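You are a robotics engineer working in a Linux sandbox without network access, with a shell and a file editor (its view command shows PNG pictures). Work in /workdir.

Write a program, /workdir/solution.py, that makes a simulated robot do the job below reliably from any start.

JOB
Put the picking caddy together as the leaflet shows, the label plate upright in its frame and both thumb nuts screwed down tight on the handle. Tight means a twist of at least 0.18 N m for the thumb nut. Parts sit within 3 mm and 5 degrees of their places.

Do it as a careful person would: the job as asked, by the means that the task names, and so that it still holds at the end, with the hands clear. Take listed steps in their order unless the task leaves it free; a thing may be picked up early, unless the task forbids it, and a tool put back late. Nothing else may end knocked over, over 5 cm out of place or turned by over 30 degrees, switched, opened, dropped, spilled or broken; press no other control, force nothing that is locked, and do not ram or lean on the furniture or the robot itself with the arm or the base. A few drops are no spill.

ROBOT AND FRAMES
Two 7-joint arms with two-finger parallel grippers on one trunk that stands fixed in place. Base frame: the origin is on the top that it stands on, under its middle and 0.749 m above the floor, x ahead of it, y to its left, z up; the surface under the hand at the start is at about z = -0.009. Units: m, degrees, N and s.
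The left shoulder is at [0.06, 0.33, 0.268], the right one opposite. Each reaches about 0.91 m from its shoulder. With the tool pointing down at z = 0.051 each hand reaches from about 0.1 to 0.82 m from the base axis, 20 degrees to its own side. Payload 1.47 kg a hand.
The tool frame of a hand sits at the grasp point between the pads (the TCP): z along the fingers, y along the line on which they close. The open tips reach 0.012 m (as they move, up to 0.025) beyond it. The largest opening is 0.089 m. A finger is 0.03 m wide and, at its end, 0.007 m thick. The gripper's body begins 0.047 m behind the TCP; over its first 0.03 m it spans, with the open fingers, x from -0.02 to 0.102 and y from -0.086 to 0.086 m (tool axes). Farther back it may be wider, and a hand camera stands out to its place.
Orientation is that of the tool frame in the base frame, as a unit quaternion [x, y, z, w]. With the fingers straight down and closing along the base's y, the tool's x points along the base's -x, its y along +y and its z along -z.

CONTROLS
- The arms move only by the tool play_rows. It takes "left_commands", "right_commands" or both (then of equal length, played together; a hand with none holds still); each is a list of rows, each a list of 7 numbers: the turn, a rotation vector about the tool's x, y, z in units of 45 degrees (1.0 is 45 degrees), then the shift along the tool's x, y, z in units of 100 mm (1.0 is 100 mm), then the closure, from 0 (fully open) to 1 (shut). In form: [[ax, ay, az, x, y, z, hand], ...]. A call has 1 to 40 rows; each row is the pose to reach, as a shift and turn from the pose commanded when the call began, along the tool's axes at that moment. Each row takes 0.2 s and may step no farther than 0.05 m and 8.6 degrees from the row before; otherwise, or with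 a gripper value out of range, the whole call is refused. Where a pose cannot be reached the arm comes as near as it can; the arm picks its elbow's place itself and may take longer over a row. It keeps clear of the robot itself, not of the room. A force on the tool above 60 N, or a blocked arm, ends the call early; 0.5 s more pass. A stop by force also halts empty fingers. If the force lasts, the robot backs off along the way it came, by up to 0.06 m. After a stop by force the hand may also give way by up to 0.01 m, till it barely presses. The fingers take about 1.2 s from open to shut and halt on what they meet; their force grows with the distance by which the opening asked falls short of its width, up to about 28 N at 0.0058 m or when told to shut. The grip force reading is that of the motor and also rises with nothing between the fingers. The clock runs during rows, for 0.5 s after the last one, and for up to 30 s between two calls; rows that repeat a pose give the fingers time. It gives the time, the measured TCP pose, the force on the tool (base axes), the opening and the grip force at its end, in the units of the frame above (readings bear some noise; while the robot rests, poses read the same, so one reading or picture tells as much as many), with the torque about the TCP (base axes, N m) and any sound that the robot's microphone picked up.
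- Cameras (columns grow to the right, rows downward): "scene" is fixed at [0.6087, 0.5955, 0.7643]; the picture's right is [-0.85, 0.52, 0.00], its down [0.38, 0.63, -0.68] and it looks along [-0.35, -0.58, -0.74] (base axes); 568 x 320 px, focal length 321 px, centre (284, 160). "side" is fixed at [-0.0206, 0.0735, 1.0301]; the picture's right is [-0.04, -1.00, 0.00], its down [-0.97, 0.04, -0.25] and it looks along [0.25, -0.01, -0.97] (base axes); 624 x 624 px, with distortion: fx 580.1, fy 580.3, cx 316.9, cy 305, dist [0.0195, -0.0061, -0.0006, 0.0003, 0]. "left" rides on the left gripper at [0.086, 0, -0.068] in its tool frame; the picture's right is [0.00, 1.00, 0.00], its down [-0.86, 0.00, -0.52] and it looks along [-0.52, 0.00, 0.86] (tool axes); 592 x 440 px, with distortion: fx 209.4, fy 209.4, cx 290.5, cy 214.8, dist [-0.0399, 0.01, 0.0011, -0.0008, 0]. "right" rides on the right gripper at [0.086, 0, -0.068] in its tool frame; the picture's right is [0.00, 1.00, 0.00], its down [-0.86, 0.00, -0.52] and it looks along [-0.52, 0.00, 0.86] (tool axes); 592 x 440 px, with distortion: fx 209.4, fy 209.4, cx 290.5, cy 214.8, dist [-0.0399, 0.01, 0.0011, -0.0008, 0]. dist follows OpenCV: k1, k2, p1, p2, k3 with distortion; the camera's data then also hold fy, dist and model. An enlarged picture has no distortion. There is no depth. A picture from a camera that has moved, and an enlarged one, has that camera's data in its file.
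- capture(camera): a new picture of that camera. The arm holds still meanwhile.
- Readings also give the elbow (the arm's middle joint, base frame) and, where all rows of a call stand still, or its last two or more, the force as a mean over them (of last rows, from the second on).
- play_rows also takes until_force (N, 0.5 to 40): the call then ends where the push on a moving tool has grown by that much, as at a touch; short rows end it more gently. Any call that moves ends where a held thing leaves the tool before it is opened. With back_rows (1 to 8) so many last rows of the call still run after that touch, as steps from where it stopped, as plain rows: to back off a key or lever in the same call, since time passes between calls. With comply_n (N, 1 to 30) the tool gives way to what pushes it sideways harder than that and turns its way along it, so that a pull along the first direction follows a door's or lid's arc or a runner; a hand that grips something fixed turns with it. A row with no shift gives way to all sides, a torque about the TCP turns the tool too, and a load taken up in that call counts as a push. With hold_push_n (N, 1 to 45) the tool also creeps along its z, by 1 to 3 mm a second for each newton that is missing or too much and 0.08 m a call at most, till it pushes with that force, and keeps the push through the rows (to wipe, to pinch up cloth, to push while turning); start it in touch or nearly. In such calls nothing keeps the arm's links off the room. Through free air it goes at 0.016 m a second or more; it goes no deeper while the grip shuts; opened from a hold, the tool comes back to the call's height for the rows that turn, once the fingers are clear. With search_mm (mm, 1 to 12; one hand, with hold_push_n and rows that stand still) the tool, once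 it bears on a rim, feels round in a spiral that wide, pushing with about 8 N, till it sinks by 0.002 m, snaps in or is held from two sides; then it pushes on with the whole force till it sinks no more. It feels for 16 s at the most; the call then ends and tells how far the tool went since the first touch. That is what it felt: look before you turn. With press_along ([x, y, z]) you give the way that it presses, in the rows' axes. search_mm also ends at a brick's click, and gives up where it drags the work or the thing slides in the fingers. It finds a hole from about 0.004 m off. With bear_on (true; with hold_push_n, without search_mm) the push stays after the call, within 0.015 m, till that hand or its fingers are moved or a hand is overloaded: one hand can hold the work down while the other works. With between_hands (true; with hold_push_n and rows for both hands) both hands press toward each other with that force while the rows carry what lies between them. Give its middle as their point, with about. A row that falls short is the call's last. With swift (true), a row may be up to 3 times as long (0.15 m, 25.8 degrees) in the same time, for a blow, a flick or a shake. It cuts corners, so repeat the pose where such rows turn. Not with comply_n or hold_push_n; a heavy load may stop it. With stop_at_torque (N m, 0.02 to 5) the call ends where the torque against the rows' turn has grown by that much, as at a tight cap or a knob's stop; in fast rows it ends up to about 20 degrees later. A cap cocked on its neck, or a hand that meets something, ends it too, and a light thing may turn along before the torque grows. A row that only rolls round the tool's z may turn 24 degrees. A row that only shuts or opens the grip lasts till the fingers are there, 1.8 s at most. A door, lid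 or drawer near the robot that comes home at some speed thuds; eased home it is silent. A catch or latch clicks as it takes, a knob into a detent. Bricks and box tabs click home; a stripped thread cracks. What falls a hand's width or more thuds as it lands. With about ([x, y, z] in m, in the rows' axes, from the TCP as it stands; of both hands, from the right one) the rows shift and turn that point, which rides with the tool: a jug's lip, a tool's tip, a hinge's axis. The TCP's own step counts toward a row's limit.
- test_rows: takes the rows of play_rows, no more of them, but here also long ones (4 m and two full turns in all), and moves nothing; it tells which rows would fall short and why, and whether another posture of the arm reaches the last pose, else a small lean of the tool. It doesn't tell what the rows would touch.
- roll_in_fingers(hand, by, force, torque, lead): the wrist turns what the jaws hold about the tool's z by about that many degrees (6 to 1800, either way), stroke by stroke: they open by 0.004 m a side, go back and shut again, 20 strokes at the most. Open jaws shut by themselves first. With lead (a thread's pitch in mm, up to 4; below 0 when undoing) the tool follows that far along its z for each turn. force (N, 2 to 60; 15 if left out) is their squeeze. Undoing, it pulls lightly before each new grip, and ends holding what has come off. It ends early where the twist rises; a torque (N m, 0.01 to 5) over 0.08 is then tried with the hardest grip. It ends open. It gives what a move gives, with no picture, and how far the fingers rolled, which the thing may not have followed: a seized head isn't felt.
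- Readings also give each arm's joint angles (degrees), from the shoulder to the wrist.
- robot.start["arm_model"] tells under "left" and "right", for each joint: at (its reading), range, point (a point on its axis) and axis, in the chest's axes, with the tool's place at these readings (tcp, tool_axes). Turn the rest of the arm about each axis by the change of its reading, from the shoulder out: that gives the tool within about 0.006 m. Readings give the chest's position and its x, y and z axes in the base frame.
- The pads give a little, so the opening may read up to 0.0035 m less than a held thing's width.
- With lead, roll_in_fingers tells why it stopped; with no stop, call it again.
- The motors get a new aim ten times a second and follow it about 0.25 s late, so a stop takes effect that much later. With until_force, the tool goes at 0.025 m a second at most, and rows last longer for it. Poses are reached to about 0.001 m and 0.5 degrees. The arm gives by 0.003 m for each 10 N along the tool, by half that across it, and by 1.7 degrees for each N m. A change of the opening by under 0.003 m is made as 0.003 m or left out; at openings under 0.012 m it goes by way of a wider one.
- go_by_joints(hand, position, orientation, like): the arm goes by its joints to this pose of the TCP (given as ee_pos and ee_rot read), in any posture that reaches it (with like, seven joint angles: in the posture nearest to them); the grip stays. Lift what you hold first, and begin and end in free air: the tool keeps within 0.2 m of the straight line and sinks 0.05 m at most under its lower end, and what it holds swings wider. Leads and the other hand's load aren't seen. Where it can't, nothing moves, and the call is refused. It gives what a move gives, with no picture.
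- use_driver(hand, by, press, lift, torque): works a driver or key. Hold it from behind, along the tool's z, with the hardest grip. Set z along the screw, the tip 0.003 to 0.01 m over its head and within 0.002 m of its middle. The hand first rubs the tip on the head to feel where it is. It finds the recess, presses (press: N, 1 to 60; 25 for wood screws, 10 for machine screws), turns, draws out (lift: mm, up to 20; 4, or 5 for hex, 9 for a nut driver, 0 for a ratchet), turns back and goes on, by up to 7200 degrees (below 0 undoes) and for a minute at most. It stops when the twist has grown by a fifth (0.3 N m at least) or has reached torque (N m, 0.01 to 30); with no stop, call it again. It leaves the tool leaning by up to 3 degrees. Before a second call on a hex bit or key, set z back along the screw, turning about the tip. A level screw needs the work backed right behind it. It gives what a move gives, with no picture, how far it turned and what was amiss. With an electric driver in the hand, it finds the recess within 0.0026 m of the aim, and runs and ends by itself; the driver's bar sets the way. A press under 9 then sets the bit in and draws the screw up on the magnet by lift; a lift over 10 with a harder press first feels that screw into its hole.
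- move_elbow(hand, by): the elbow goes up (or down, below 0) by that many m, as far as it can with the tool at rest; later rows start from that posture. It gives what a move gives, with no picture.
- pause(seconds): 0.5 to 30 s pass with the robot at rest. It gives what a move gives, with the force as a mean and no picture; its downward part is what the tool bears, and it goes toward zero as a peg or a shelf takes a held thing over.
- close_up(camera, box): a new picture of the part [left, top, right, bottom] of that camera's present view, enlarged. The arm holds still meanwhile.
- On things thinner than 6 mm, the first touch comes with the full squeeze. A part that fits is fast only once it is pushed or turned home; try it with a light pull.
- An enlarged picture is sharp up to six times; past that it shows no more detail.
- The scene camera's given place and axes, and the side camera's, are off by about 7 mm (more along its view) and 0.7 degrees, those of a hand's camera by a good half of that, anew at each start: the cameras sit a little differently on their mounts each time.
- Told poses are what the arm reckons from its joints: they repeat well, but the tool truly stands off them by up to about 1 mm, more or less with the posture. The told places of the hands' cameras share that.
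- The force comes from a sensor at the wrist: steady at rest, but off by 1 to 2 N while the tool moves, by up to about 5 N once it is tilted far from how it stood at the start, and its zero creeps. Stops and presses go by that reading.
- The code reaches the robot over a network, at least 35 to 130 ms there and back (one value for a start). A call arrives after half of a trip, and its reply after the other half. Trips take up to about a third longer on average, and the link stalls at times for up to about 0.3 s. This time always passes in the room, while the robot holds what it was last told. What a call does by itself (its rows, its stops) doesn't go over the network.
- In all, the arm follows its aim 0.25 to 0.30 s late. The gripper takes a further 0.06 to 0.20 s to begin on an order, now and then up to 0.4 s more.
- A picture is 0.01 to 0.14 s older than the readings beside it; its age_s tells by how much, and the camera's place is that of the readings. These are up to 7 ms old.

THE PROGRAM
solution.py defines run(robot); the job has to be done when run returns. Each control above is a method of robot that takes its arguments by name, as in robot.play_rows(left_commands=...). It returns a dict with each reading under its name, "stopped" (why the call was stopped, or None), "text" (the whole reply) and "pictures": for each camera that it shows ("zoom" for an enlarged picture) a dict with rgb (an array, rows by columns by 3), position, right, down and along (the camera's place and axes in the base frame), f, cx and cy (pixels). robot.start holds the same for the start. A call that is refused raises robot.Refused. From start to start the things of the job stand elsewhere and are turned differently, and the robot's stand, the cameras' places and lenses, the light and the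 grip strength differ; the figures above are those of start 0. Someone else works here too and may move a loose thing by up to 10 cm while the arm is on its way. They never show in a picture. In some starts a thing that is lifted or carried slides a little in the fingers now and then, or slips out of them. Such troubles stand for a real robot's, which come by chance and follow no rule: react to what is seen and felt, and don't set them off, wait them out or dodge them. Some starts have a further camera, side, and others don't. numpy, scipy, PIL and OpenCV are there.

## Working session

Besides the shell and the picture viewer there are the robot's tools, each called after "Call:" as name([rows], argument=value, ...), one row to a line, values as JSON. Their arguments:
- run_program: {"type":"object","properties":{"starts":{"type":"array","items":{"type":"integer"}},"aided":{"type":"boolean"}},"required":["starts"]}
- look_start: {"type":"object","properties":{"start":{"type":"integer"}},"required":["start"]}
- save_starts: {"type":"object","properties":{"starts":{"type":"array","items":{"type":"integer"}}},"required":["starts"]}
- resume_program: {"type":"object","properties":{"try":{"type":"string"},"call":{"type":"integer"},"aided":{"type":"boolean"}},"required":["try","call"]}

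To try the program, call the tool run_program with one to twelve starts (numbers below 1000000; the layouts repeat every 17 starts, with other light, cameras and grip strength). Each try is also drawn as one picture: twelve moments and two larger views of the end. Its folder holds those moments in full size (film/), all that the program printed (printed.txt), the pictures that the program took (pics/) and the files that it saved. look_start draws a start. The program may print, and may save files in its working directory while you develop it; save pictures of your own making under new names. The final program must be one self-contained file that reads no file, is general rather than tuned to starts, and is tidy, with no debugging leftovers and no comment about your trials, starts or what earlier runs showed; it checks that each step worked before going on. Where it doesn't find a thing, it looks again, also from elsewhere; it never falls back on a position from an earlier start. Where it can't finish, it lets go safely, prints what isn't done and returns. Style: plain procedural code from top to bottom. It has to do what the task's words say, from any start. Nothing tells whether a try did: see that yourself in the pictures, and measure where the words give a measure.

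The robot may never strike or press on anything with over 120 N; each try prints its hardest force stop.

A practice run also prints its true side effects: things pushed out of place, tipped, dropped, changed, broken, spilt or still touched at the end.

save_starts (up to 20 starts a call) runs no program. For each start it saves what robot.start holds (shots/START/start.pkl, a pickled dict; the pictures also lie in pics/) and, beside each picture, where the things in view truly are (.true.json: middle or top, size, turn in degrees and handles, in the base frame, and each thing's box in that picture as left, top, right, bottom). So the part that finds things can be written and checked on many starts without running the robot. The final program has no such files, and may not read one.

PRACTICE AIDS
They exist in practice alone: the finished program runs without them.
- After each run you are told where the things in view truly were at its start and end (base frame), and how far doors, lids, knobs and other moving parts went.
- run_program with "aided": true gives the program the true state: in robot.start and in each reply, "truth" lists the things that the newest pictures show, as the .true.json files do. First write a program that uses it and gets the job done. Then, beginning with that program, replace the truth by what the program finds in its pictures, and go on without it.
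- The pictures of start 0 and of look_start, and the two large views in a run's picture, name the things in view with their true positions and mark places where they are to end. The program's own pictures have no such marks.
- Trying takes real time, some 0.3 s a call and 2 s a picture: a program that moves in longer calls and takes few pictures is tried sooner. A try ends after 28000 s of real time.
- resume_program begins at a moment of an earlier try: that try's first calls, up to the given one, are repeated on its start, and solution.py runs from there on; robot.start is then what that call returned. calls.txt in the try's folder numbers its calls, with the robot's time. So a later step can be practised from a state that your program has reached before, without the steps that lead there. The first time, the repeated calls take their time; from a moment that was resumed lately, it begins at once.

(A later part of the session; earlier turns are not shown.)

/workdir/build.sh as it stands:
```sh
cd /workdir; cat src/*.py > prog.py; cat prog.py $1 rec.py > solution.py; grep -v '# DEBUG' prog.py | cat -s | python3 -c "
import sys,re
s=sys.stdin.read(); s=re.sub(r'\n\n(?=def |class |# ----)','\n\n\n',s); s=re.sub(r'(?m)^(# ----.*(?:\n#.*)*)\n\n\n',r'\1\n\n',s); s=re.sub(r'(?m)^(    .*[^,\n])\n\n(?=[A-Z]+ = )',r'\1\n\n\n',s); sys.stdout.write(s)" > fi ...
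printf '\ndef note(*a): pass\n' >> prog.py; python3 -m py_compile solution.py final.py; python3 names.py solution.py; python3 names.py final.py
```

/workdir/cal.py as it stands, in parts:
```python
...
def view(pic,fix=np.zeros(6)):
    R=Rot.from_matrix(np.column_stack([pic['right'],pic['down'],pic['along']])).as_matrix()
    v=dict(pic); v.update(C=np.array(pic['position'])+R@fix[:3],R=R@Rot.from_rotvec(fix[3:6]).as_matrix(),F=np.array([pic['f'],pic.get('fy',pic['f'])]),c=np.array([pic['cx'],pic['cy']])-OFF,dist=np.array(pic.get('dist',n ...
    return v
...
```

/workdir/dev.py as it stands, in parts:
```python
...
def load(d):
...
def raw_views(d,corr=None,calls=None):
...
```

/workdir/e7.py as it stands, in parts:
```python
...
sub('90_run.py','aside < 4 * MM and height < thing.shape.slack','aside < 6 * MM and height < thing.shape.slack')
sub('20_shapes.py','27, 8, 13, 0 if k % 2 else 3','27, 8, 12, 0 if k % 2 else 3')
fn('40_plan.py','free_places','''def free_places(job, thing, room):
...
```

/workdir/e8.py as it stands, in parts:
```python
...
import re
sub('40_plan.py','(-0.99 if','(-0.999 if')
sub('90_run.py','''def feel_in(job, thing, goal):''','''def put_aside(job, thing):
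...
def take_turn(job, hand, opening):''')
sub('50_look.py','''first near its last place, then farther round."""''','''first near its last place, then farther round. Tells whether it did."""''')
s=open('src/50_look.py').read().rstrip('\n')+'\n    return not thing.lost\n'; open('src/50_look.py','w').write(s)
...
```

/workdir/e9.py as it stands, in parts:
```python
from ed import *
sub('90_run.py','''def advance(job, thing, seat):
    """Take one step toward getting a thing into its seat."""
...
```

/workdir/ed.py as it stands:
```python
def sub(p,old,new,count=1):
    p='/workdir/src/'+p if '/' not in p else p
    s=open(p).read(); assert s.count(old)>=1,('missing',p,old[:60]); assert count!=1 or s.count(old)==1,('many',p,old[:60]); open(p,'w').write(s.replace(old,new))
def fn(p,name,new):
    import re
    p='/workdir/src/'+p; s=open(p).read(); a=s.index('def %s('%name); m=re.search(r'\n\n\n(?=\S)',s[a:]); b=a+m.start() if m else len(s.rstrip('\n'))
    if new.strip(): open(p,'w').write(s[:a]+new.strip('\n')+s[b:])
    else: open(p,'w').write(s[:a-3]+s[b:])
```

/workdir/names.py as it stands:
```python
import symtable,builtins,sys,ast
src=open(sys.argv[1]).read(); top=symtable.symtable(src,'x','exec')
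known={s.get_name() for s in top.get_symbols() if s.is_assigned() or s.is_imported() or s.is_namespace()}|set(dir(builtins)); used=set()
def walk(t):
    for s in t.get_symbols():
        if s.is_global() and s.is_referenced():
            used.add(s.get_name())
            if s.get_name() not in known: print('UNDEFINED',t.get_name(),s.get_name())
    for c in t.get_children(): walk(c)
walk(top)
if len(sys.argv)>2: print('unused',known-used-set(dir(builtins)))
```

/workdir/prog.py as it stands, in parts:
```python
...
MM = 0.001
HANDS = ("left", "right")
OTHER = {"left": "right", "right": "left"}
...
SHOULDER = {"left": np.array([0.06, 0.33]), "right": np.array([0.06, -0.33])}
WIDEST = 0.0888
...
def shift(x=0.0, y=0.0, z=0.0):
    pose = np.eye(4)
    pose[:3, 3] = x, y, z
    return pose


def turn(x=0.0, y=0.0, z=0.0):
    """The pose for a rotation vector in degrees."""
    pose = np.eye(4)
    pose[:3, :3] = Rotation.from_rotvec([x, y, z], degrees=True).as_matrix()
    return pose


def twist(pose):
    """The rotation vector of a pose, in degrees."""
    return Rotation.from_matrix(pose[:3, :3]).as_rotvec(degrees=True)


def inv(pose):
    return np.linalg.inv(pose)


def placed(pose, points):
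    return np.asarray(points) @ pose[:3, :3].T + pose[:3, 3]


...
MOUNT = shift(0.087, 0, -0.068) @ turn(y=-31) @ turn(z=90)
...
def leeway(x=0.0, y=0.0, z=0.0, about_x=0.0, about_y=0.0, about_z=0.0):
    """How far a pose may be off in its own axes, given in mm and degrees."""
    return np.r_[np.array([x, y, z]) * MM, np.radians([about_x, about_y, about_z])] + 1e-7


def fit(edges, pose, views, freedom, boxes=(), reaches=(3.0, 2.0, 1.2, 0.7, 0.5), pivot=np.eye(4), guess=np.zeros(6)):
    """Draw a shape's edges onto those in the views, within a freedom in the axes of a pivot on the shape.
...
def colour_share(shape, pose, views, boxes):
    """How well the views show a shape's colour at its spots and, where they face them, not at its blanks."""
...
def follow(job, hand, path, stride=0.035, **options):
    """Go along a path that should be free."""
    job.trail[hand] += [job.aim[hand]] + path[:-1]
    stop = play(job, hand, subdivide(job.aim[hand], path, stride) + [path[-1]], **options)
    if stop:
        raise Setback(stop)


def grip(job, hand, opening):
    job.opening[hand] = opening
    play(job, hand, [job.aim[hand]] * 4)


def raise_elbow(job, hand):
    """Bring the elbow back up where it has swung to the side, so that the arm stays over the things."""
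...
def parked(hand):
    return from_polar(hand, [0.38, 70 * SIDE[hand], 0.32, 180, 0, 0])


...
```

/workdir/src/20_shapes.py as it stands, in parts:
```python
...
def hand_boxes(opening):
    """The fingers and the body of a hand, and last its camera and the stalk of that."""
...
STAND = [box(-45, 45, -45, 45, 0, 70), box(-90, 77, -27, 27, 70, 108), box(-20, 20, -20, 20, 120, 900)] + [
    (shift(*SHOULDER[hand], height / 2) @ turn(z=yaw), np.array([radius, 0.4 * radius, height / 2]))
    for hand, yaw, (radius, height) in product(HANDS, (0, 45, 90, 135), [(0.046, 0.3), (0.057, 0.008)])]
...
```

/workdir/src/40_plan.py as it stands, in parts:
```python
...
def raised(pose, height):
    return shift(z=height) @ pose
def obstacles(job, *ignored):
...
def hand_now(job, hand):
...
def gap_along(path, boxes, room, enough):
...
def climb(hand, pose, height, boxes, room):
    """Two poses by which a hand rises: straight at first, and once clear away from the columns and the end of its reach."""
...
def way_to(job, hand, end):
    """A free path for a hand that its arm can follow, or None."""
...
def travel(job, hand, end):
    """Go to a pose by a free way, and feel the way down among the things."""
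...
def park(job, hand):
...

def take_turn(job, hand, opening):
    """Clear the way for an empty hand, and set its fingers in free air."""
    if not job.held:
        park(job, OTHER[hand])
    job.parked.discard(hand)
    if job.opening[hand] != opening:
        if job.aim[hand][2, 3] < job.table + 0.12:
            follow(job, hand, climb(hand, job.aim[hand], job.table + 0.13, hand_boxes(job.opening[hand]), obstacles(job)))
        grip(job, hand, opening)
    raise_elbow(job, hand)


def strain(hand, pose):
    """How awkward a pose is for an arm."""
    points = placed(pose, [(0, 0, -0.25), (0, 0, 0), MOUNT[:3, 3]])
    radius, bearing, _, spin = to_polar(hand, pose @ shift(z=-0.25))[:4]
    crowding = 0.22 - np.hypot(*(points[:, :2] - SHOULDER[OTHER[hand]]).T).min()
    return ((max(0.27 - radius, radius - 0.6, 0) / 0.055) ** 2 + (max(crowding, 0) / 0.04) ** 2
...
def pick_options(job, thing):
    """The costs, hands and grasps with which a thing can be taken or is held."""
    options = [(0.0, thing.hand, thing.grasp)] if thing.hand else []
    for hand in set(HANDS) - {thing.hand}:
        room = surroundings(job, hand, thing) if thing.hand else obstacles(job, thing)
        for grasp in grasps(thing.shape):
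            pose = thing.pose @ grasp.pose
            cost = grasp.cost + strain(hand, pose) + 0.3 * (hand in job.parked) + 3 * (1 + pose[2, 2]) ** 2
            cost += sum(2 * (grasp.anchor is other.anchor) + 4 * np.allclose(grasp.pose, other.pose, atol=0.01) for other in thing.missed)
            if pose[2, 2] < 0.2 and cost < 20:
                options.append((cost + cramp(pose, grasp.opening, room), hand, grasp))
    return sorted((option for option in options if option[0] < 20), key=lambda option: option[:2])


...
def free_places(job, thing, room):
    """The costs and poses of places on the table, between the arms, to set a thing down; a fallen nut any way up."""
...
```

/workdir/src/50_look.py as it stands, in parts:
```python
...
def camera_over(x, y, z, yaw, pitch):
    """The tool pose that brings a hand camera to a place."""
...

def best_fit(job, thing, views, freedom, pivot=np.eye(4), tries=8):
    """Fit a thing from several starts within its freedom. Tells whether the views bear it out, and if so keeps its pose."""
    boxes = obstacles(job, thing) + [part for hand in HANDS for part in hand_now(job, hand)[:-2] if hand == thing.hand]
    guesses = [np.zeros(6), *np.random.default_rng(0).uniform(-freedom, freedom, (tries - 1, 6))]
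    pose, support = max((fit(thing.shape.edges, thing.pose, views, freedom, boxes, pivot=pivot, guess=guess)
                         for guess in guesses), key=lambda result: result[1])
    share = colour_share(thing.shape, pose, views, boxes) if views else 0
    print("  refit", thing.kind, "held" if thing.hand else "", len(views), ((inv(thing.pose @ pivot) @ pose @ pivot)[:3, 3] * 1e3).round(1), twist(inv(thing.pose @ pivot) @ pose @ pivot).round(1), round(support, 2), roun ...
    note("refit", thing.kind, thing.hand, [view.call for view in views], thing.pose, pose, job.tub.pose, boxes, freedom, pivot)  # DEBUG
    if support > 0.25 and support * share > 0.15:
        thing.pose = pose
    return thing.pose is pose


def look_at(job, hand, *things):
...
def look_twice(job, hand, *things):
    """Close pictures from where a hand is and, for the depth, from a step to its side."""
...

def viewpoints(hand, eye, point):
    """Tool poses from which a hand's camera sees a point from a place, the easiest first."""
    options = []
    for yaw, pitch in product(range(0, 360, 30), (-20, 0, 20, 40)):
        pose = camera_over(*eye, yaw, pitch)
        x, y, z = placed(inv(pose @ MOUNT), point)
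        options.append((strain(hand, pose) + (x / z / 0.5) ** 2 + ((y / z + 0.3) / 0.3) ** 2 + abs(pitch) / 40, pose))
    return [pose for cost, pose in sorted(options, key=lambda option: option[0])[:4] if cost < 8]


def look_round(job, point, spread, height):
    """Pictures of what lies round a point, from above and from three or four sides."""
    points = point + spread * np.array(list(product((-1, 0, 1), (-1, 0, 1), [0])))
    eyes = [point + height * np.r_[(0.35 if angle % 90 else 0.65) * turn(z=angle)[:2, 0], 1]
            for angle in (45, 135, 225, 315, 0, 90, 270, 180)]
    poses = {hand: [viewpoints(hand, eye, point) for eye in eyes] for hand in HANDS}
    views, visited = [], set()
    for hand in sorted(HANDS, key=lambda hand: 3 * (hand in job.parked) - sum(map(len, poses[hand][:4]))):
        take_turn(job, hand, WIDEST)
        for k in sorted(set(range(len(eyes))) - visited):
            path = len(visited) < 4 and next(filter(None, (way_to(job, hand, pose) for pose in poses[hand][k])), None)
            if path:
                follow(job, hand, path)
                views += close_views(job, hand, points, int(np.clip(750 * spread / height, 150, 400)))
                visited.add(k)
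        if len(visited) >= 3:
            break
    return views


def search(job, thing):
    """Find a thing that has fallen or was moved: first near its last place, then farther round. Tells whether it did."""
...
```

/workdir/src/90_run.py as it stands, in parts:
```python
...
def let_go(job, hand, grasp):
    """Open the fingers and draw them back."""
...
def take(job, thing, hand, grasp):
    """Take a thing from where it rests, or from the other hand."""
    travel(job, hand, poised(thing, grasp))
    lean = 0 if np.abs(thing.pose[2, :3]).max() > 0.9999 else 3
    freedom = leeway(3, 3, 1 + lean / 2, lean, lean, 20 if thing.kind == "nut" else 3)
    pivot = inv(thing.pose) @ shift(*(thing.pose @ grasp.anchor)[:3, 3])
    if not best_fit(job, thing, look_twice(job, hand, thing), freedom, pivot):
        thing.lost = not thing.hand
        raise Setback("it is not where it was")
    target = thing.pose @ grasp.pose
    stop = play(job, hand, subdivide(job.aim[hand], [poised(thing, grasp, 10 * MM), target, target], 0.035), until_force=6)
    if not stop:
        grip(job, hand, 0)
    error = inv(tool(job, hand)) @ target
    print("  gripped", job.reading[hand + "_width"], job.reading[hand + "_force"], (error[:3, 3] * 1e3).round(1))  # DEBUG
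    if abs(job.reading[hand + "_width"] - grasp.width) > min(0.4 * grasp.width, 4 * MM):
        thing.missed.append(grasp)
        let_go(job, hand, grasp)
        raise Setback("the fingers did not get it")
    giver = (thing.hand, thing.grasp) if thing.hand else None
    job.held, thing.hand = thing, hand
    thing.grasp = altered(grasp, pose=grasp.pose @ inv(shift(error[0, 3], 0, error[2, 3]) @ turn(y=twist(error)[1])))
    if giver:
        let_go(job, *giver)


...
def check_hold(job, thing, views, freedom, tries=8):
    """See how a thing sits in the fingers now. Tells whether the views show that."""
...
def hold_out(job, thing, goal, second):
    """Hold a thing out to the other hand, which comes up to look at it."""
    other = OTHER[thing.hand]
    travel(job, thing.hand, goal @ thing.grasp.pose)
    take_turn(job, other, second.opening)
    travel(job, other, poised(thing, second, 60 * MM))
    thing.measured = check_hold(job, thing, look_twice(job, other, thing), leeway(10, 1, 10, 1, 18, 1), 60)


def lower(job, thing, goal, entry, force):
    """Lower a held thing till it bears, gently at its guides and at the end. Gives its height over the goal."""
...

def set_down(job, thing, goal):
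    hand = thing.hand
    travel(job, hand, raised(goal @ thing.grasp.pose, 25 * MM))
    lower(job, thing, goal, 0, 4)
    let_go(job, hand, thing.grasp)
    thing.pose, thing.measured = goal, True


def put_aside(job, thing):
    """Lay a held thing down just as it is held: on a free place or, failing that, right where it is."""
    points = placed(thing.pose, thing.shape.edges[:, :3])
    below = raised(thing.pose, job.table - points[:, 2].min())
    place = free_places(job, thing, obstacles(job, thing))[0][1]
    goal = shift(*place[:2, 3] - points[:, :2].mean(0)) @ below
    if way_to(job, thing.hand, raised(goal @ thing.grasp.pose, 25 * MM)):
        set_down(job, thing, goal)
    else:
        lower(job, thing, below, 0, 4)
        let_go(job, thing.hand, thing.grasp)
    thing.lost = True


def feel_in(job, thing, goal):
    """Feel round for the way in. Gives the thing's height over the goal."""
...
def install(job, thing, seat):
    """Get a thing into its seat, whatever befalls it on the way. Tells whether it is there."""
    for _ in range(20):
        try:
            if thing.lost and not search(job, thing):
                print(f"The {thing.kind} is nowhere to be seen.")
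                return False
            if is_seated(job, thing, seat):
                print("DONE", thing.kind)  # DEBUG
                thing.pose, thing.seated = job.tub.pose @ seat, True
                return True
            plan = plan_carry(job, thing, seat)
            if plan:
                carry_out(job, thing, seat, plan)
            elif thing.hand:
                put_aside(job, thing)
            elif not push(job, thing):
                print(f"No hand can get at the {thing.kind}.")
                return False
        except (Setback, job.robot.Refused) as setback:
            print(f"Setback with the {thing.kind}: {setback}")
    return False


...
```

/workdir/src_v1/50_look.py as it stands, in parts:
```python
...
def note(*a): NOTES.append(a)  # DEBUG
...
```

```bash
cd /workdir && rm -rf src_v5 && cp -r src src_v5 && python3 - <<'E'
from ed import *
sub('40_plan.py','''    for hand in set(HANDS) - {thing.hand}:
''','''    for hand in [hand for hand in HANDS if hand != thing.hand and thing.measured]:
''')
sub('20_shapes.py','''(shift(*SHOULDER[hand], height / 2) @ turn(z=yaw), np.array([radius, 0.4 * radius, height / 2]))''','''(shift(*SHOULDER[hand]) @ turn(z=yaw), np.array([radius, 0.4 * radius, height]))''')
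fn('40_plan.py','take_turn','''
def take_turn(job, hand, opening):
    """Clear the way for an empty hand, and set its fingers at a height from which they can rise freely."""
    if not job.held:
        park(job, OTHER[hand])
    job.parked.discard(hand)
    if job.opening[hand] != opening:
        body, room = hand_boxes(job.opening[hand]), obstacles(job)
        for height in job.table + np.array([0.13, 0.21, 0.31]):
            bend, top = climb(hand, job.aim[hand], height, body, room)
            if gap_along([top, raised(top, 0.15)], hand_boxes(opening), room, 6 * MM) > 5 * MM:
                break
        if job.aim[hand][2, 3] < height - 10 * MM:
            follow(job, hand, [bend, top])
        grip(job, hand, opening)
    raise_elbow(job, hand)
''')
fn('50_look.py','viewpoints','''
def viewpoints(hand, eye, point, room):
    """Tool poses, well clear of the room, from which a hand's camera sees a point from a place. The easiest come first."""
    options, body = [], hand_boxes(WIDEST)
    for yaw, pitch in product(range(0, 360, 30), (-20, 0, 20, 40)):
        pose = camera_over(*eye, yaw, pitch)
        x, y, z = placed(inv(pose @ MOUNT), point)
        cost = strain(hand, pose) + (x / z / 0.5) ** 2 + ((y / z + 0.3) / 0.3) ** 2 + abs(pitch) / 40
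        if cost < 8 and gap_along([pose, raised(pose, 0.1)], body, room, 16 * MM) > 15 * MM:
            options.append((cost, pose))
    return [pose for _, pose in sorted(options, key=lambda option: option[0])[:4]]
''')
sub('50_look.py','viewpoints(hand, eye, point) for','viewpoints(hand, eye, point, obstacles(job)) for')
fn('50_look.py','best_fit','''
def best_fit(job, thing, views, freedom, pivot=np.eye(4), tries=8):
    """Fit a thing from several starts within its freedom. Tells whether the views bear it out, and if so keeps its pose."""
    boxes = obstacles(job, thing) + (hand_now(job, thing.hand)[:-2] if thing.hand else [])
    guesses = [np.zeros(6), *np.random.default_rng(0).uniform(-freedom, freedom, (tries - 1, 6))]
    fits = [fit(thing.shape.edges, thing.pose, views, freedom, boxes, pivot=pivot, guess=guess) for guess in guesses]
    shares = [colour_share(thing.shape, pose, views, boxes) if views else 0 for pose, _ in fits]
    (pose, support), share = max(zip(fits, shares), key=lambda result: result[0][1] * (1 + result[1]))
    print("  refit", thing.kind, "held" if thing.hand else "", len(views), ((inv(thing.pose @ pivot) @ pose @ pivot)[:3, 3] * 1e3).round(1), twist(inv(thing.pose @ pivot) @ pose @ pivot).round(1), round(support, 2), round(share, 2))  # DEBUG
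    note("refit", thing.kind, thing.hand, [view.call for view in views], thing.pose, pose, job.tub.pose, boxes, freedom, pivot)  # DEBUG
    if support > 0.25 and support * share > 0.15:
        thing.pose = pose
    return thing.pose is pose
''')
sub('90_run.py','''    freedom = leeway(3, 3, 1 + lean / 2, lean, lean, 20 if thing.kind == "nut" else 3)
    pivot = inv(thing.pose) @ shift(*(thing.pose @ grasp.anchor)[:3, 3])
    if not best_fit(job, thing, look_twice(job, hand, thing), freedom, pivot):
        thing.lost = not thing.hand
''','''    freedom = leeway(3, 3, 6 if thing.missed else 1 + lean / 2, lean, lean, 20 if thing.kind == "nut" else 3)
    pivot = inv(thing.pose) @ shift(*(thing.pose @ grasp.anchor)[:3, 3])
    if not best_fit(job, thing, look_twice(job, hand, thing), freedom, pivot, 24 if thing.missed else 8):
        thing.lost = True
''')
sub('90_run.py','''    thing.measured = check_hold(job, thing, look_twice(job, other, thing), leeway(10, 1, 10, 1, 18, 1), 60)
''','''    thing.measured = check_hold(job, thing, look_twice(job, other, thing), leeway(10, 1, 10, 1, 18, 1), 60)
    thing.lost = not thing.measured
''')
fn('90_run.py','set_down','''
def set_down(job, thing, goal, height=25 * MM):
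    """Bring a held thing to some height over a pose on the table, lower it till it bears, and let go."""
    hand = thing.hand
    travel(job, hand, raised(goal @ thing.grasp.pose, height))
    lower(job, thing, goal, 0, 4)
    let_go(job, hand, thing.grasp)
    thing.pose, thing.measured = goal, True
''')
fn('90_run.py','put_aside','''
def put_aside(job, thing):
    """Lay a held thing down just as it is held: on a free place or, failing that, right where it is."""
    park(job, OTHER[thing.hand])
    points = placed(thing.pose, thing.shape.edges[:, :3])
    below = raised(thing.pose, job.table - points[:, 2].min())
    place = free_places(job, thing, obstacles(job, thing))[0][1]
    goal = shift(*place[:2, 3] - points[:, :2].mean(0)) @ below
    if way_to(job, thing.hand, raised(goal @ thing.grasp.pose, 70 * MM)):
        set_down(job, thing, goal, 70 * MM)
    else:
        lower(job, thing, below, 0, 4)
        let_go(job, thing.hand, thing.grasp)
    thing.lost = True
''')
sub('90_run.py','''        try:
            if thing.lost and not search(job, thing):''','''        try:
            if thing.lost and thing.hand:
                put_aside(job, thing)
            if thing.lost and not search(job, thing):''')
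E
sh build.sh; grep -h "refit .* held" runs/0{16,17,18,19,2?}_*/log.txt | awk '{s=$(NF-1); c=$NF; if (s<=0.25 || s*c<=0.15) print}' | grep -v "partition held" | cut -c1-100 | head -40; cat mock.py | head -60
```

```text
[1079]   refit label held 2 [-1.1 -1.5 -2.1] [-1.6  1.2 -0.6] 0.08 0.06
[1088]   refit label held 2 [ 2.8 -4.1 -4.7] [ 0.3 -1.5  1.4] 0.1 0.11
[1097]   refit label held 2 [ 2.5 -4.5 -4.9] [ 0.4 -1.8  2.2] 0.1 0.1
[1106]   refit label held 2 [ 0.7 -7.1 -6.6] [-1.5  0.2 -0.4] 0.09 0.11
[1115]   refit label held 2 [ 1.8 -4.5 -4.4] [-0.5 -1.1  0.8] 0.09 0.08
[1132]   refit label held 2 [2.4 1.6 2.9] [ 4.7 -0.7 -7.2] 0.1 0.17
[1141]   refit label held 2 [ 2.1 -6.3 -5.9] [-1.1  1.1 -2.6] 0.09 0.13
[1150]   refit label held 2 [ 2.2 -4.7 -4.3] [-0.1 -1.   0.7] 0.1 0.1
[1159]   refit label held 2 [ 2.  -5.3 -0.7] [ 1.7 -1.   2. ] 0.08 0.13
[594]   refit divider held 2 [-0.   0.1 -0. ] [-0. -0. -0.] 0.28 0.45
[442]   refit handle held 3 [ 0.  -0.  -0.4] [ 1.7  1.9 -0.2] 0.19 0.4
[336]   refit handle held 2 [0.  0.  3.5] [-0.6  3.  -0.5] 0.23 0.91
[769]   refit handle held 2 [-0.  -0.   0.9] [ 0.5 -1.7  0.3] 0.25 0.92
[536]   refit label held 1 [ 0.  -0.7 -0. ] [0. 0. 0.] 0.22 0.83
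[650]   refit handle held 2 [ 0.  -0.  -0.1] [-0.5  0.3 -0.2] 0.24 0.91
"""kinematic smoke test: python3 mock.py start [kind-to-drop]"""
from dev import *
import prog as P
S=int(sys.argv[1]); DROP=sys.argv[2:] 
T=truth(S); start=pickle.load(open('shots/%d/start.pkl'%(S%17),'rb'))
for k,n in (('divider',4),('nut',2),('handle',1),('label',1),('partition',1),('leaflet',1)): assert len(T.get(k,[]))==n,('truth lacks',k)
if T['tub'][0][0,0]<0: T['tub'][0]=T['tub'][0]@turn(z=180)
W=[SimpleNamespace(kind=k,pose=p,hands={}) for k in T for p in T[k]]; table=T['handle'][0][2,3]; rng=np.random.default_rng(S)
class R:
    class Refused(Exception): pass
    def __init__(s):
        s.start=start; j=SimpleNamespace(reading=start); s.p={h:tool(j,h) for h in HANDS}; s.w=dict.fromkeys(HANDS,WIDEST); s.n=0; s.pics=0; s.rows=0
    def read(s,stop=None):
        s.n+=1; r=dict(start,stopped=stop,text='',pictures={})
        for h in HANDS: r[h+'_ee_pos']=s.p[h][:3,3].tolist(); r[h+'_ee_rot']=Rotation.from_matrix(s.p[h][:3,:3]).as_quat().tolist(); r[h+'_width']=s.w[h]
        return r
    def play_rows(s,**k):
        h='left' if 'left_commands' in k else 'right'; rows=k[h+'_commands']; p0=s.p[h]; assert 0<len(rows)<=40; s.rows+=len(rows)
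        for r in rows:
            p=p0@shift(*np.array(r[3:6])/10)@turn(*np.array(r[:3])*45); d,a=apart(p,s.p[h]); assert d<.05 and a<8.6 and 0<=r[6]<=1; s.p[h]=p
            if r[6]==1 and not any(h in w.hands for w in W):
                s.w[h]=0
                for w in W:
                    for q in ([w.pose@turn(z=y) for y in range(0,360,SHAPES[w.kind].period)] if w.kind not in('tub','leaflet') and apart(w.pose,p)[0]<.15 else []):
                        for g in grasps(SHAPES[w.kind]):
                            d,a=apart(q@g.pose,p)
                            if d<.002 and a<2: w.hands[h]=inv(p)@w.pose; s.w[h]=g.width; w.t=0
            elif r[6]<1:
                s.w[h]=(1-r[6])*WIDEST
                for w in W: w.hands.pop(h,None)
            for w in W:
                if h in w.hands:
                    w.pose=p@w.hands[h]; w.t+=1
                    if w.kind in DROP and w.t==10:
                        DROP.remove(w.kind); w.hands={}; s.w[h]=0
                        w.pose=shift(*placed(T['tub'][0],[rng.uniform(-.05,.15),rng.choice([-.42,-.2]),0])[:2],table)@turn(z=rng.uniform(0,360))@{'nut':shift(z=.016)@turn(x=180),'handle':shift(z=.013)@turn(x=95),'partition':shift(z=.007)@turn(x=90)}.get(w.kind,shift(z=.0015)@turn(x=90))
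                        return s.read('the held thing left the tool')
                    for z in [table]+[(T['tub'][0]@seat)[2,3] for kk,seat in SEATS if kk==w.kind and apart(w.pose,T['tub'][0]@seat)[0]<.02]:
                        if 'until_force' in k and p[2,3]<p0[2,3] and placed(w.pose,SHAPES[w.kind].edges[:,:3])[:,2].min()<z: return s.read('as much as was asked')
        if k.get('until_force')==15 and s.w[h]==0 and np.hypot(*(p-p0)[:2,3])>.02:
            w=min(W,key=lambda w:apart(w.pose@middle(SHAPES[w.kind]),p0@shift(z=.024))[0]); w.pose=shift(*(p-p0)[:2,3])@w.pose
        return s.read()
    def test_rows(s,**k):
        h='left' if 'left_commands' in k else 'right'; s.n+=1; assert len(k[h+'_commands'])<=40
        ok=all(0.17<to_polar(h,s.p[h]@shift(*np.array(r[3:6])/10)@turn(*np.array(r[:3])*45)@shift(z=-.25))[0]<0.7 for r in k[h+'_commands'])
        return dict(text='every row is in reach' if ok else 'no')
    def move_elbow(s,**k): return s.read()
    def roll_in_fingers(s,hand,**k):
        s.w[hand]=.04
        for w in W: w.hands={}
        s.k=getattr(s,'k',0)+1; return dict(s.read('the twist at the wrist rose to the torque asked for'),**{'fingers rolled':900*(s.k%2)})
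    def capture(s,camera,box=None):
        s.pics+=1; c=s.p[camera]@MOUNT; p=dict(start['pictures'][camera],position=c[:3,3],right=c[:3,0],down=c[:3,1],along=c[:3,2])
        if box: assert 0<=box[0]<box[2]<=592 and 0<=box[1]<box[3]<=440
        return dict(pictures={camera:p,'zoom':p})
    close_up=capture
P.calibrate=lambda v: np.eye(4)
P.find=lambda shape,views,low,high,table,boxes,count: [w.pose.copy() for w in W if SHAPES[w.kind] is shape][:count]
def nearest(thing):
    return min((w.pose@turn(z=y) for w in W if w.kind==thing.kind for y in range(0,360,thing.shape.period)),key=lambda p:np.dot(apart(p,thing.pose),[1,1e-4]))
```

```bash
cd /workdir && export OMP_NUM_THREADS=1 && sh build.sh && python3 mock.py 5 divider nut 2>&1 | tail -8; sh build.sh; tail -3 solution.py
```

```text
  gripped 0.027 [0.0, 0.0, 0.0] [ 0. -0. -0.]
  roll ['']
 plan nut left seat1.6 [  0.26 -31.17   0.1  191.67  -0.     0.  ] [  0.26 -31.17   0.1  146.67   0.     0.  ] 1 0.027 [ 0.  0. 16.]
  gripped 0.027 [0.0, 0.0, 0.0] [-0. -0.  0.]
  roll ['']
DONE nut
The caddy is put together.
calls 487 pics 156 rows 2410 cpu 34
        pickle.dump(NOTES, open('notes.pkl', 'wb'))
        pickle.dump((strip(robot.start), log), open('rec.pkl', 'wb'))
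        print(''.join(open('log.txt').readlines()[-1:])[:100])
```

Call:
run_program(starts=[45,46,47,48,49,50,51,52,53,54,55,56])

```text
start 45: the program ran to its end; ended at 939 s after 463 calls; force stops 0; side effects: none; picture: runs/025_start45/film.png
truly, at the start (base frame, m): long partition middle [0.37, -0.293, 0.035], turned -94.0 degrees; short divider middle [0.375, 0.328, 0.034], turned -4.0 degrees; short divider middle [0.372, 0.278, 0.034], turned -4.0 degrees; short divider middle [0.368, 0.228, 0.034], turned -4.0 degrees; short divider middle [0.364, 0.179, 0.034], turned -4.0 degrees; label plate middle [0.259, 0.241, 0.027], turned -94.0 degrees; carry handle middle [0.187, -0.312, 0.029], turned -82.0 degrees; thumb nut middle [0.127, -0.021, 0.005], turned -97.0 degrees; thumb nut middle [0.526, -0.231, 0.005], turned 143.0 degrees; caddy tub middle [0.287, -0.011, 0.042], turned -94.0 degrees; leaflet middle [0.626, 0.022, 0.13], turned -89.0 degrees
truly, at the end (base frame, m): long partition middle [0.292, -0.012, 0.034], turned -94.0 degrees; short divider middle [0.255, 0.033, 0.033], turned -4.0 degrees; short divider middle [0.333, 0.027, 0.033], turned -3.0 degrees; short divider middle [0.25, -0.051, 0.033], turned -5.0 degrees; short divider middle [0.328, -0.057, 0.033], turned -4.0 degrees; label plate middle [0.209, -0.006, 0.056], turned -94.0 degrees; carry handle middle [0.292, -0.011, 0.101], turned -94.0 degrees; thumb nut middle [0.299, 0.098, 0.083], turned 24.0 degrees; thumb nut middle [0.284, -0.121, 0.083], turned 112.0 degrees
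[463] The caddy is put together.

start 46: the program ran to its end; ended at 1150 s after 574 calls; force stops 0; side effects: none; picture: runs/025_start46/film.png
truly, at the start (base frame, m): long partition middle [0.416, -0.54, 0.033], turned -84.0 degrees; short divider middle [0.316, 0.073, 0.031], turned 6.0 degrees; short divider middle [0.321, 0.023, 0.031], turned 6.0 degrees; short divider middle [0.325, -0.026, 0.031], turned 6.0 degrees; short divider middle [0.33, -0.076, 0.031], turned 6.0 degrees; label plate middle [0.215, -0.032, 0.024], turned -84.0 degrees; carry handle middle [0.179, -0.569, 0.026], turned 115.0 degrees; thumb nut middle [0.468, -0.448, 0.002], turned -85.0 degrees; thumb nut middle [0.376, -0.6, 0.002], turned -138.0 degrees; leaflet middle [0.621, -0.283, 0.127], turned -75.0 degrees; caddy tub middle [0.286, -0.276, 0.039], turned -84.0 degrees
truly, at the end (base frame, m): long partition middle [0.291, -0.276, 0.032], turned 96.0 degrees; short divider middle [0.247, -0.238, 0.03], turned 6.0 degrees; short divider middle [0.326, -0.23, 0.03], turned 6.0 degrees; short divider middle [0.256, -0.322, 0.03], turned -174.0 degrees; short divider middle [0.335, -0.313, 0.03], turned 6.0 degrees; label plate middle [0.209, -0.285, 0.053], turned -84.0 degrees; carry handle middle [0.291, -0.276, 0.098], turned -84.0 degrees; thumb nut middle [0.279, -0.167, 0.08], turned -38.0 degrees; thumb nut middle [0.301, -0.385, 0.08], turned 163.0 degrees
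[574] The caddy is put together.

start 47: the program ran to its end; ended at 1111 s after 612 calls; force stops 0; side effects: none; picture: runs/025_start47/film.png
truly, at the start (base frame, m): long partition middle [0.423, -0.225, 0.03], turned -84.0 degrees; short divider middle [0.32, 0.388, 0.029], turned 6.0 degrees; short divider middle [0.325, 0.338, 0.029], turned 6.0 degrees; short divider middle [0.33, 0.289, 0.029], turned 6.0 degrees; short divider middle [0.335, 0.239, 0.029], turned 6.0 degrees; label plate middle [0.22, 0.282, 0.022], turned -84.0 degrees; carry handle middle [0.354, -0.272, 0.024], turned -101.0 degrees; thumb nut middle [0.169, -0.28, 0.0], turned -168.0 degrees; thumb nut middle [0.228, -0.226, 0.0], turned 64.0 degrees; leaflet middle [0.548, 0.201, 0.124], turned -70.0 degrees; caddy tub middle [0.292, 0.038, 0.037], turned -84.0 degrees
truly, at the end (base frame, m): long partition middle [0.295, 0.038, 0.029], turned -85.0 degrees; short divider middle [0.251, 0.077, 0.028], turned 6.0 degrees; short divider middle [0.33, 0.084, 0.028], turned 5.0 degrees; short divider middle [0.26, -0.008, 0.028], turned 6.0 degrees; short divider middle [0.338, 0.0, 0.028], turned 5.0 degrees; label plate middle [0.212, 0.03, 0.051], turned -85.0 degrees; carry handle middle [0.295, 0.039, 0.095], turned -85.0 degrees; thumb nut middle [0.305, -0.071, 0.077], turned 165.0 degrees; thumb nut middle [0.285, 0.148, 0.077], turned 75.0 degrees
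[612] The caddy is put together.

start 48: the program ran to its end; ended at 940 s after 432 calls; force stops 0; side effects: none; picture: runs/025_start48/film.png
truly, at the start (base frame, m): long partition middle [0.423, -0.251, 0.036], turned -83.0 degrees; short divider middle [0.309, 0.36, 0.034], turned 7.0 degrees; short divider middle [0.315, 0.31, 0.034], turned 7.0 degrees; short divider middle [0.321, 0.261, 0.034], turned 7.0 degrees; short divider middle [0.327, 0.211, 0.034], turned 7.0 degrees; label plate middle [0.211, 0.253, 0.027], turned -83.0 degrees; carry handle middle [0.322, -0.406, 0.029], turned 13.0 degrees; thumb nut middle [0.558, -0.265, 0.005], turned -39.0 degrees; thumb nut middle [0.28, -0.262, 0.005], turned 135.0 degrees; leaflet middle [0.582, 0.013, 0.13], turned -91.0 degrees; caddy tub middle [0.287, 0.01, 0.042], turned -83.0 degrees
truly, at the end (base frame, m): long partition middle [0.292, 0.009, 0.035], turned -83.0 degrees; short divider middle [0.247, 0.046, 0.033], turned 8.0 degrees; short divider middle [0.325, 0.057, 0.033], turned 8.0 degrees; short divider middle [0.258, -0.037, 0.033], turned 7.0 degrees; short divider middle [0.336, -0.027, 0.033], turned 8.0 degrees; label plate middle [0.209, -0.001, 0.056], turned -83.0 degrees; carry handle middle [0.291, 0.009, 0.101], turned 97.0 degrees; thumb nut middle [0.305, -0.099, 0.083], turned 32.0 degrees; thumb nut middle [0.277, 0.119, 0.083], turned 171.0 degrees
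[432] The caddy is put together.

start 49: the program ran to its end; ended at 925 s after 447 calls; force stops 0; side effects: none; picture: runs/025_start49/film.png
truly, at the start (base frame, m): long partition middle [0.378, -0.083, 0.032], turned -85.0 degrees; short divider middle [0.283, 0.531, 0.031], turned 5.0 degrees; short divider middle [0.288, 0.481, 0.031], turned 5.0 degrees; short divider middle [0.292, 0.431, 0.031], turned 5.0 degrees; short divider middle [0.296, 0.381, 0.031], turned 5.0 degrees; label plate middle [0.182, 0.426, 0.024], turned -85.0 degrees; carry handle middle [0.109, -0.12, 0.026], turned -83.0 degrees; thumb nut middle [0.116, 0.093, 0.002], turned 46.0 degrees; thumb nut middle [0.304, -0.044, 0.002], turned 77.0 degrees; leaflet middle [0.553, 0.154, 0.126], turned -81.0 degrees; caddy tub middle [0.25, 0.181, 0.039], turned -85.0 degrees
truly, at the end (base frame, m): long partition middle [0.255, 0.181, 0.031], turned -85.0 degrees; short divider middle [0.212, 0.219, 0.03], turned 6.0 degrees; short divider middle [0.291, 0.227, 0.03], turned 6.0 degrees; short divider middle [0.22, 0.136, 0.03], turned 5.0 degrees; short divider middle [0.299, 0.143, 0.03], turned 5.0 degrees; label plate middle [0.173, 0.173, 0.053], turned 95.0 degrees; carry handle middle [0.254, 0.182, 0.098], turned -85.0 degrees; thumb nut middle [0.245, 0.291, 0.08], turned -17.0 degrees; thumb nut middle [0.265, 0.072, 0.08], turned 76.0 degrees
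[447] The caddy is put together.

start 50: the program ran to its end; ended at 963 s after 464 calls; force stops 0; side effects: none; picture: runs/025_start50/film.png
truly, at the start (base frame, m): long partition middle [0.424, -0.238, 0.033], turned -85.0 degrees; short divider middle [0.326, 0.375, 0.032], turned 5.0 degrees; short divider middle [0.331, 0.325, 0.032], turned 5.0 degrees; short divider middle [0.336, 0.276, 0.032], turned 5.0 degrees; short divider middle [0.34, 0.226, 0.032], turned 5.0 degrees; label plate middle [0.226, 0.27, 0.025], turned -85.0 degrees; carry handle middle [0.384, -0.253, 0.027], turned -86.0 degrees; thumb nut middle [0.128, -0.033, 0.003], turned -149.0 degrees; thumb nut middle [0.312, -0.224, 0.003], turned -121.0 degrees; leaflet middle [0.615, 0.003, 0.127], turned -96.0 degrees; caddy tub middle [0.295, 0.026, 0.04], turned -85.0 degrees
truly, at the end (base frame, m): long partition middle [0.299, 0.026, 0.032], turned -84.0 degrees; short divider middle [0.255, 0.063, 0.031], turned 6.0 degrees; short divider middle [0.333, 0.072, 0.031], turned 6.0 degrees; short divider middle [0.264, -0.02, 0.031], turned 6.0 degrees; short divider middle [0.342, -0.012, 0.031], turned 6.0 degrees; label plate middle [0.216, 0.017, 0.054], turned -84.0 degrees; carry handle middle [0.298, 0.026, 0.099], turned -84.0 degrees; thumb nut middle [0.287, 0.135, 0.081], turned -60.0 degrees; thumb nut middle [0.31, -0.083, 0.081], turned -104.0 degrees
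[464] The caddy is put together.

start 51: the program ran to its end; ended at 912 s after 444 calls; force stops 0; side effects: none; picture: runs/025_start51/film.png
truly, at the start (base frame, m): long partition middle [0.381, -0.175, 0.029], turned -87.0 degrees; short divider middle [0.314, 0.443, 0.028], turned 3.0 degrees; short divider middle [0.316, 0.393, 0.028], turned 3.0 degrees; short divider middle [0.318, 0.343, 0.028], turned 3.0 degrees; short divider middle [0.32, 0.293, 0.028], turned 3.0 degrees; label plate middle [0.208, 0.343, 0.021], turned -87.0 degrees; carry handle middle [0.149, -0.164, 0.023], turned -161.0 degrees; thumb nut middle [0.281, -0.274, -0.001], turned -33.0 degrees; thumb nut middle [0.516, -0.151, -0.001], turned -4.0 degrees; leaflet middle [0.565, 0.199, 0.123], turned -72.0 degrees; caddy tub middle [0.265, 0.095, 0.036], turned -87.0 degrees
truly, at the end (base frame, m): long partition middle [0.269, 0.095, 0.028], turned -87.0 degrees; short divider middle [0.228, 0.135, 0.027], turned 3.0 degrees; short divider middle [0.307, 0.139, 0.027], turned 3.0 degrees; short divider middle [0.233, 0.051, 0.027], turned 3.0 degrees; short divider middle [0.312, 0.055, 0.027], turned 3.0 degrees; label plate middle [0.187, 0.091, 0.05], turned 93.0 degrees; carry handle middle [0.27, 0.095, 0.095], turned 93.0 degrees; thumb nut middle [0.275, -0.015, 0.077], turned -63.0 degrees; thumb nut middle [0.264, 0.205, 0.077], turned 32.0 degrees
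[444] The caddy is put together.

start 52: the program ran to its end; ended at 1048 s after 570 calls; force stops 0; side effects: none; picture: runs/025_start52/film.png
truly, at the start (base frame, m): long partition middle [0.375, -0.181, 0.029], turned -89.0 degrees; short divider middle [0.321, 0.438, 0.028], turned 1.0 degrees; short divider middle [0.322, 0.388, 0.028], turned 1.0 degrees; short divider middle [0.323, 0.338, 0.028], turned 1.0 degrees; short divider middle [0.324, 0.288, 0.028], turned 1.0 degrees; label plate middle [0.213, 0.34, 0.021], turned -89.0 degrees; carry handle middle [0.27, -0.206, 0.023], turned -83.0 degrees; thumb nut middle [0.13, 0.018, -0.001], turned 30.0 degrees; thumb nut middle [0.095, -0.193, -0.001], turned 72.0 degrees; leaflet middle [0.5, 0.15, 0.123], turned -89.0 degrees; caddy tub middle [0.265, 0.091, 0.036], turned -89.0 degrees
truly, at the end (base frame, m): long partition middle [0.27, 0.09, 0.028], turned -88.0 degrees; short divider middle [0.229, 0.132, 0.027], turned 2.0 degrees; short divider middle [0.308, 0.134, 0.027], turned 2.0 degrees; short divider middle [0.232, 0.047, 0.027], turned 2.0 degrees; short divider middle [0.311, 0.049, 0.027], turned 2.0 degrees; label plate middle [0.188, 0.087, 0.05], turned 92.0 degrees; carry handle middle [0.27, 0.09, 0.094], turned -88.0 degrees; thumb nut middle [0.266, 0.2, 0.076], turned -62.0 degrees; thumb nut middle [0.273, -0.019, 0.076], turned 70.0 degrees
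[570] The caddy is put together.

start 53: the program ran to its end; ended at 920 s after 447 calls; force stops 0; side effects: none; picture: runs/025_start53/film.png
truly, at the start (base frame, m): long partition middle [0.406, 0.0, 0.029], turned -96.0 degrees; short divider middle [0.431, 0.621, 0.028], turned -6.0 degrees; short divider middle [0.425, 0.571, 0.028], turned -6.0 degrees; short divider middle [0.42, 0.522, 0.028], turned -6.0 degrees; short divider middle [0.415, 0.472, 0.028], turned -6.0 degrees; label plate middle [0.311, 0.538, 0.021], turned -96.0 degrees; carry handle middle [0.195, -0.114, 0.023], turned 21.0 degrees; thumb nut middle [0.488, 0.043, -0.001], turned 23.0 degrees; thumb nut middle [0.583, 0.007, -0.001], turned -76.0 degrees; leaflet middle [0.614, 0.359, 0.124], turned -98.0 degrees; caddy tub middle [0.331, 0.285, 0.036], turned -96.0 degrees
truly, at the end (base frame, m): long partition middle [0.336, 0.285, 0.028], turned -96.0 degrees; short divider middle [0.3, 0.33, 0.027], turned -5.0 degrees; short divider middle [0.379, 0.323, 0.027], turned -5.0 degrees; short divider middle [0.293, 0.246, 0.027], turned -6.0 degrees; short divider middle [0.371, 0.239, 0.027], turned -5.0 degrees; label plate middle [0.254, 0.292, 0.05], turned 84.0 degrees; carry handle middle [0.336, 0.284, 0.095], turned -96.0 degrees; thumb nut middle [0.346, 0.394, 0.077], turned 63.0 degrees; thumb nut middle [0.325, 0.175, 0.077], turned -163.0 degrees
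[447] The caddy is put together.

start 54: the program ran to its end; ended at 961 s after 525 calls; force stops 0; side effects: none; picture: runs/025_start54/film.png
truly, at the start (base frame, m): long partition middle [0.372, -0.123, 0.031], turned -93.0 degrees; short divider middle [0.364, 0.498, 0.03], turned -3.0 degrees; short divider middle [0.361, 0.448, 0.03], turned -3.0 degrees; short divider middle [0.359, 0.398, 0.03], turned -3.0 degrees; short divider middle [0.356, 0.348, 0.03], turned -3.0 degrees; label plate middle [0.249, 0.409, 0.023], turned -93.0 degrees; carry handle middle [0.192, -0.012, 0.025], turned 170.0 degrees; thumb nut middle [0.423, 0.195, 0.001], turned 19.0 degrees; thumb nut middle [0.127, -0.205, 0.001], turned -101.0 degrees; leaflet middle [0.599, 0.186, 0.125], turned -106.0 degrees; caddy tub middle [0.283, 0.157, 0.038], turned -93.0 degrees
truly, at the end (base frame, m): long partition middle [0.288, 0.156, 0.03], turned -93.0 degrees; short divider middle [0.25, 0.2, 0.029], turned -3.0 degrees; short divider middle [0.329, 0.196, 0.029], turned -3.0 degrees; short divider middle [0.247, 0.115, 0.029], turned -3.0 degrees; short divider middle [0.325, 0.112, 0.029], turned -3.0 degrees; label plate middle [0.206, 0.159, 0.052], turned 87.0 degrees; carry handle middle [0.288, 0.155, 0.097], turned 87.0 degrees; thumb nut middle [0.292, 0.266, 0.079], turned -64.0 degrees; thumb nut middle [0.282, 0.046, 0.079], turned -112.0 degrees
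[525] The caddy is put together.

start 55: the program ran to its end; ended at 1027 s after 516 calls; force stops 0; side effects: none; picture: runs/025_start55/film.png
truly, at the start (base frame, m): long partition middle [0.333, -0.226, 0.033], turned -96.0 degrees; short divider middle [0.358, 0.395, 0.031], turned -6.0 degrees; short divider middle [0.353, 0.345, 0.031], turned -6.0 degrees; short divider middle [0.348, 0.296, 0.031], turned -6.0 degrees; short divider middle [0.342, 0.246, 0.031], turned -6.0 degrees; label plate middle [0.239, 0.312, 0.024], turned -96.0 degrees; carry handle middle [0.043, -0.174, 0.026], turned 170.0 degrees; thumb nut middle [0.13, 0.114, 0.002], turned 0.0 degrees; thumb nut middle [0.398, -0.196, 0.002], turned 155.0 degrees; caddy tub middle [0.259, 0.059, 0.039], turned -96.0 degrees; leaflet middle [0.593, -0.036, 0.127], turned -89.0 degrees
truly, at the end (base frame, m): long partition middle [0.264, 0.058, 0.032], turned -96.0 degrees; short divider middle [0.229, 0.104, 0.03], turned -6.0 degrees; short divider middle [0.308, 0.096, 0.03], turned 175.0 degrees; short divider middle [0.221, 0.02, 0.03], turned -6.0 degrees; short divider middle [0.299, 0.013, 0.03], turned -5.0 degrees; label plate middle [0.182, 0.066, 0.053], turned -96.0 degrees; carry handle middle [0.263, 0.058, 0.098], turned -96.0 degrees; thumb nut middle [0.275, 0.168, 0.08], turned -68.0 degrees; thumb nut middle [0.252, -0.051, 0.08], turned 157.0 degrees
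[516] The caddy is put together.

start 56: the program ran to its end; ended at 1012 s after 465 calls; force stops 0; side effects: none; picture: runs/025_start56/film.png
truly, at the start (base frame, m): long partition middle [0.404, -0.186, 0.034], turned -87.0 degrees; short divider middle [0.334, 0.432, 0.033], turned 3.0 degrees; short divider middle [0.337, 0.382, 0.033], turned 3.0 degrees; short divider middle [0.339, 0.332, 0.033], turned 3.0 degrees; short divider middle [0.342, 0.282, 0.033], turned 3.0 degrees; label plate middle [0.229, 0.332, 0.026], turned -87.0 degrees; carry handle middle [0.308, -0.246, 0.028], turned -72.0 degrees; thumb nut middle [0.099, -0.229, 0.004], turned 19.0 degrees; thumb nut middle [0.145, -0.082, 0.004], turned 146.0 degrees; leaflet middle [0.609, 0.068, 0.128], turned -71.0 degrees; caddy tub middle [0.287, 0.084, 0.041], turned -87.0 degrees
truly, at the end (base frame, m): long partition middle [0.29, 0.084, 0.033], turned -87.0 degrees; short divider middle [0.249, 0.124, 0.032], turned 3.0 degrees; short divider middle [0.328, 0.127, 0.032], turned 3.0 degrees; short divider middle [0.253, 0.04, 0.032], turned 3.0 degrees; short divider middle [0.332, 0.044, 0.032], turned 3.0 degrees; label plate middle [0.207, 0.079, 0.055], turned -87.0 degrees; carry handle middle [0.291, 0.084, 0.1], turned -87.0 degrees; thumb nut middle [0.296, -0.026, 0.082], turned -15.0 degrees; thumb nut middle [0.285, 0.194, 0.082], turned 122.0 degrees
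[465] The caddy is put together.
```

```bash
cd /workdir && python3 tb.py 025; cat runs/025_start49/printed.txt | tail -5 | cut -c1-300; python3 - <<'E'
from dev import *
ims=[]
for d in ('runs/025_start49','runs/025_start48','runs/025_start51'):
    N=[n for n in pickle.load(open(d+'/notes.pkl','rb')) if n[1]=='refit' and n[2]=='label']
    calls={c for n in N for c in n[4]}
    for v in raw_views(d,None,calls)[:5]: ims.append(cv2.resize(v.rgb,(380,285)))
    while len(ims)%5: ims.append(0*ims[0])
Image.fromarray(np.vstack([np.hstack(ims[k:k+5]) for k in range(0,len(ims),5)])).save('v.png')
E
```

```text
== 025_start45 done 9 calls 463
== 025_start46 done 9 calls 574
  divi: 135@Rseat1 SLIPsv=(0.35,-0.13,0.03)t0/0.64 179@Lhand24 <the fingers did not get it>b 202@Rhand26p 226@Lhand17p 252@Rseat5f DONE
== 025_start47 done 9 calls 612
  nut: 421@Lseat1 nut?0.03/0.0 <it is not where it was>sv=(0.16,-0.21,-0.00)t1/0.61 520@Rtable7 540@Rseat0f 569@Rseat0 593@Lseat0 DONE
== 025_start48 done 9 calls 432
  divi: 105@Rseat0f <the arm fell short> DONE
== 025_start49 done 9 calls 447
== 025_start50 done 9 calls 464
== 025_start51 done 9 calls 444
== 025_start52 done 9 calls 570
  nut: 348@Rtable8 nut?0.04/0.0 <it is not where it was>sv=(0.16,-0.18,-0.00)t1/0.63 397@Rseat2f 429@Rseat0 453@Lseat0 DONE
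== 025_start53 done 9 calls 447
== 025_start54 done 9 calls 525
== 025_start55 done 9 calls 516
  divi: 166@Lseat0 SLIPsv=(0.42,0.31,-0.00)t90/0.66 208@Lhand16p 232@Rseat4f DONE
  labe: 302@Rseat3f <the arm fell short> DONE
== 025_start56 done 9 calls 465
[447] The caddy is put together.
```

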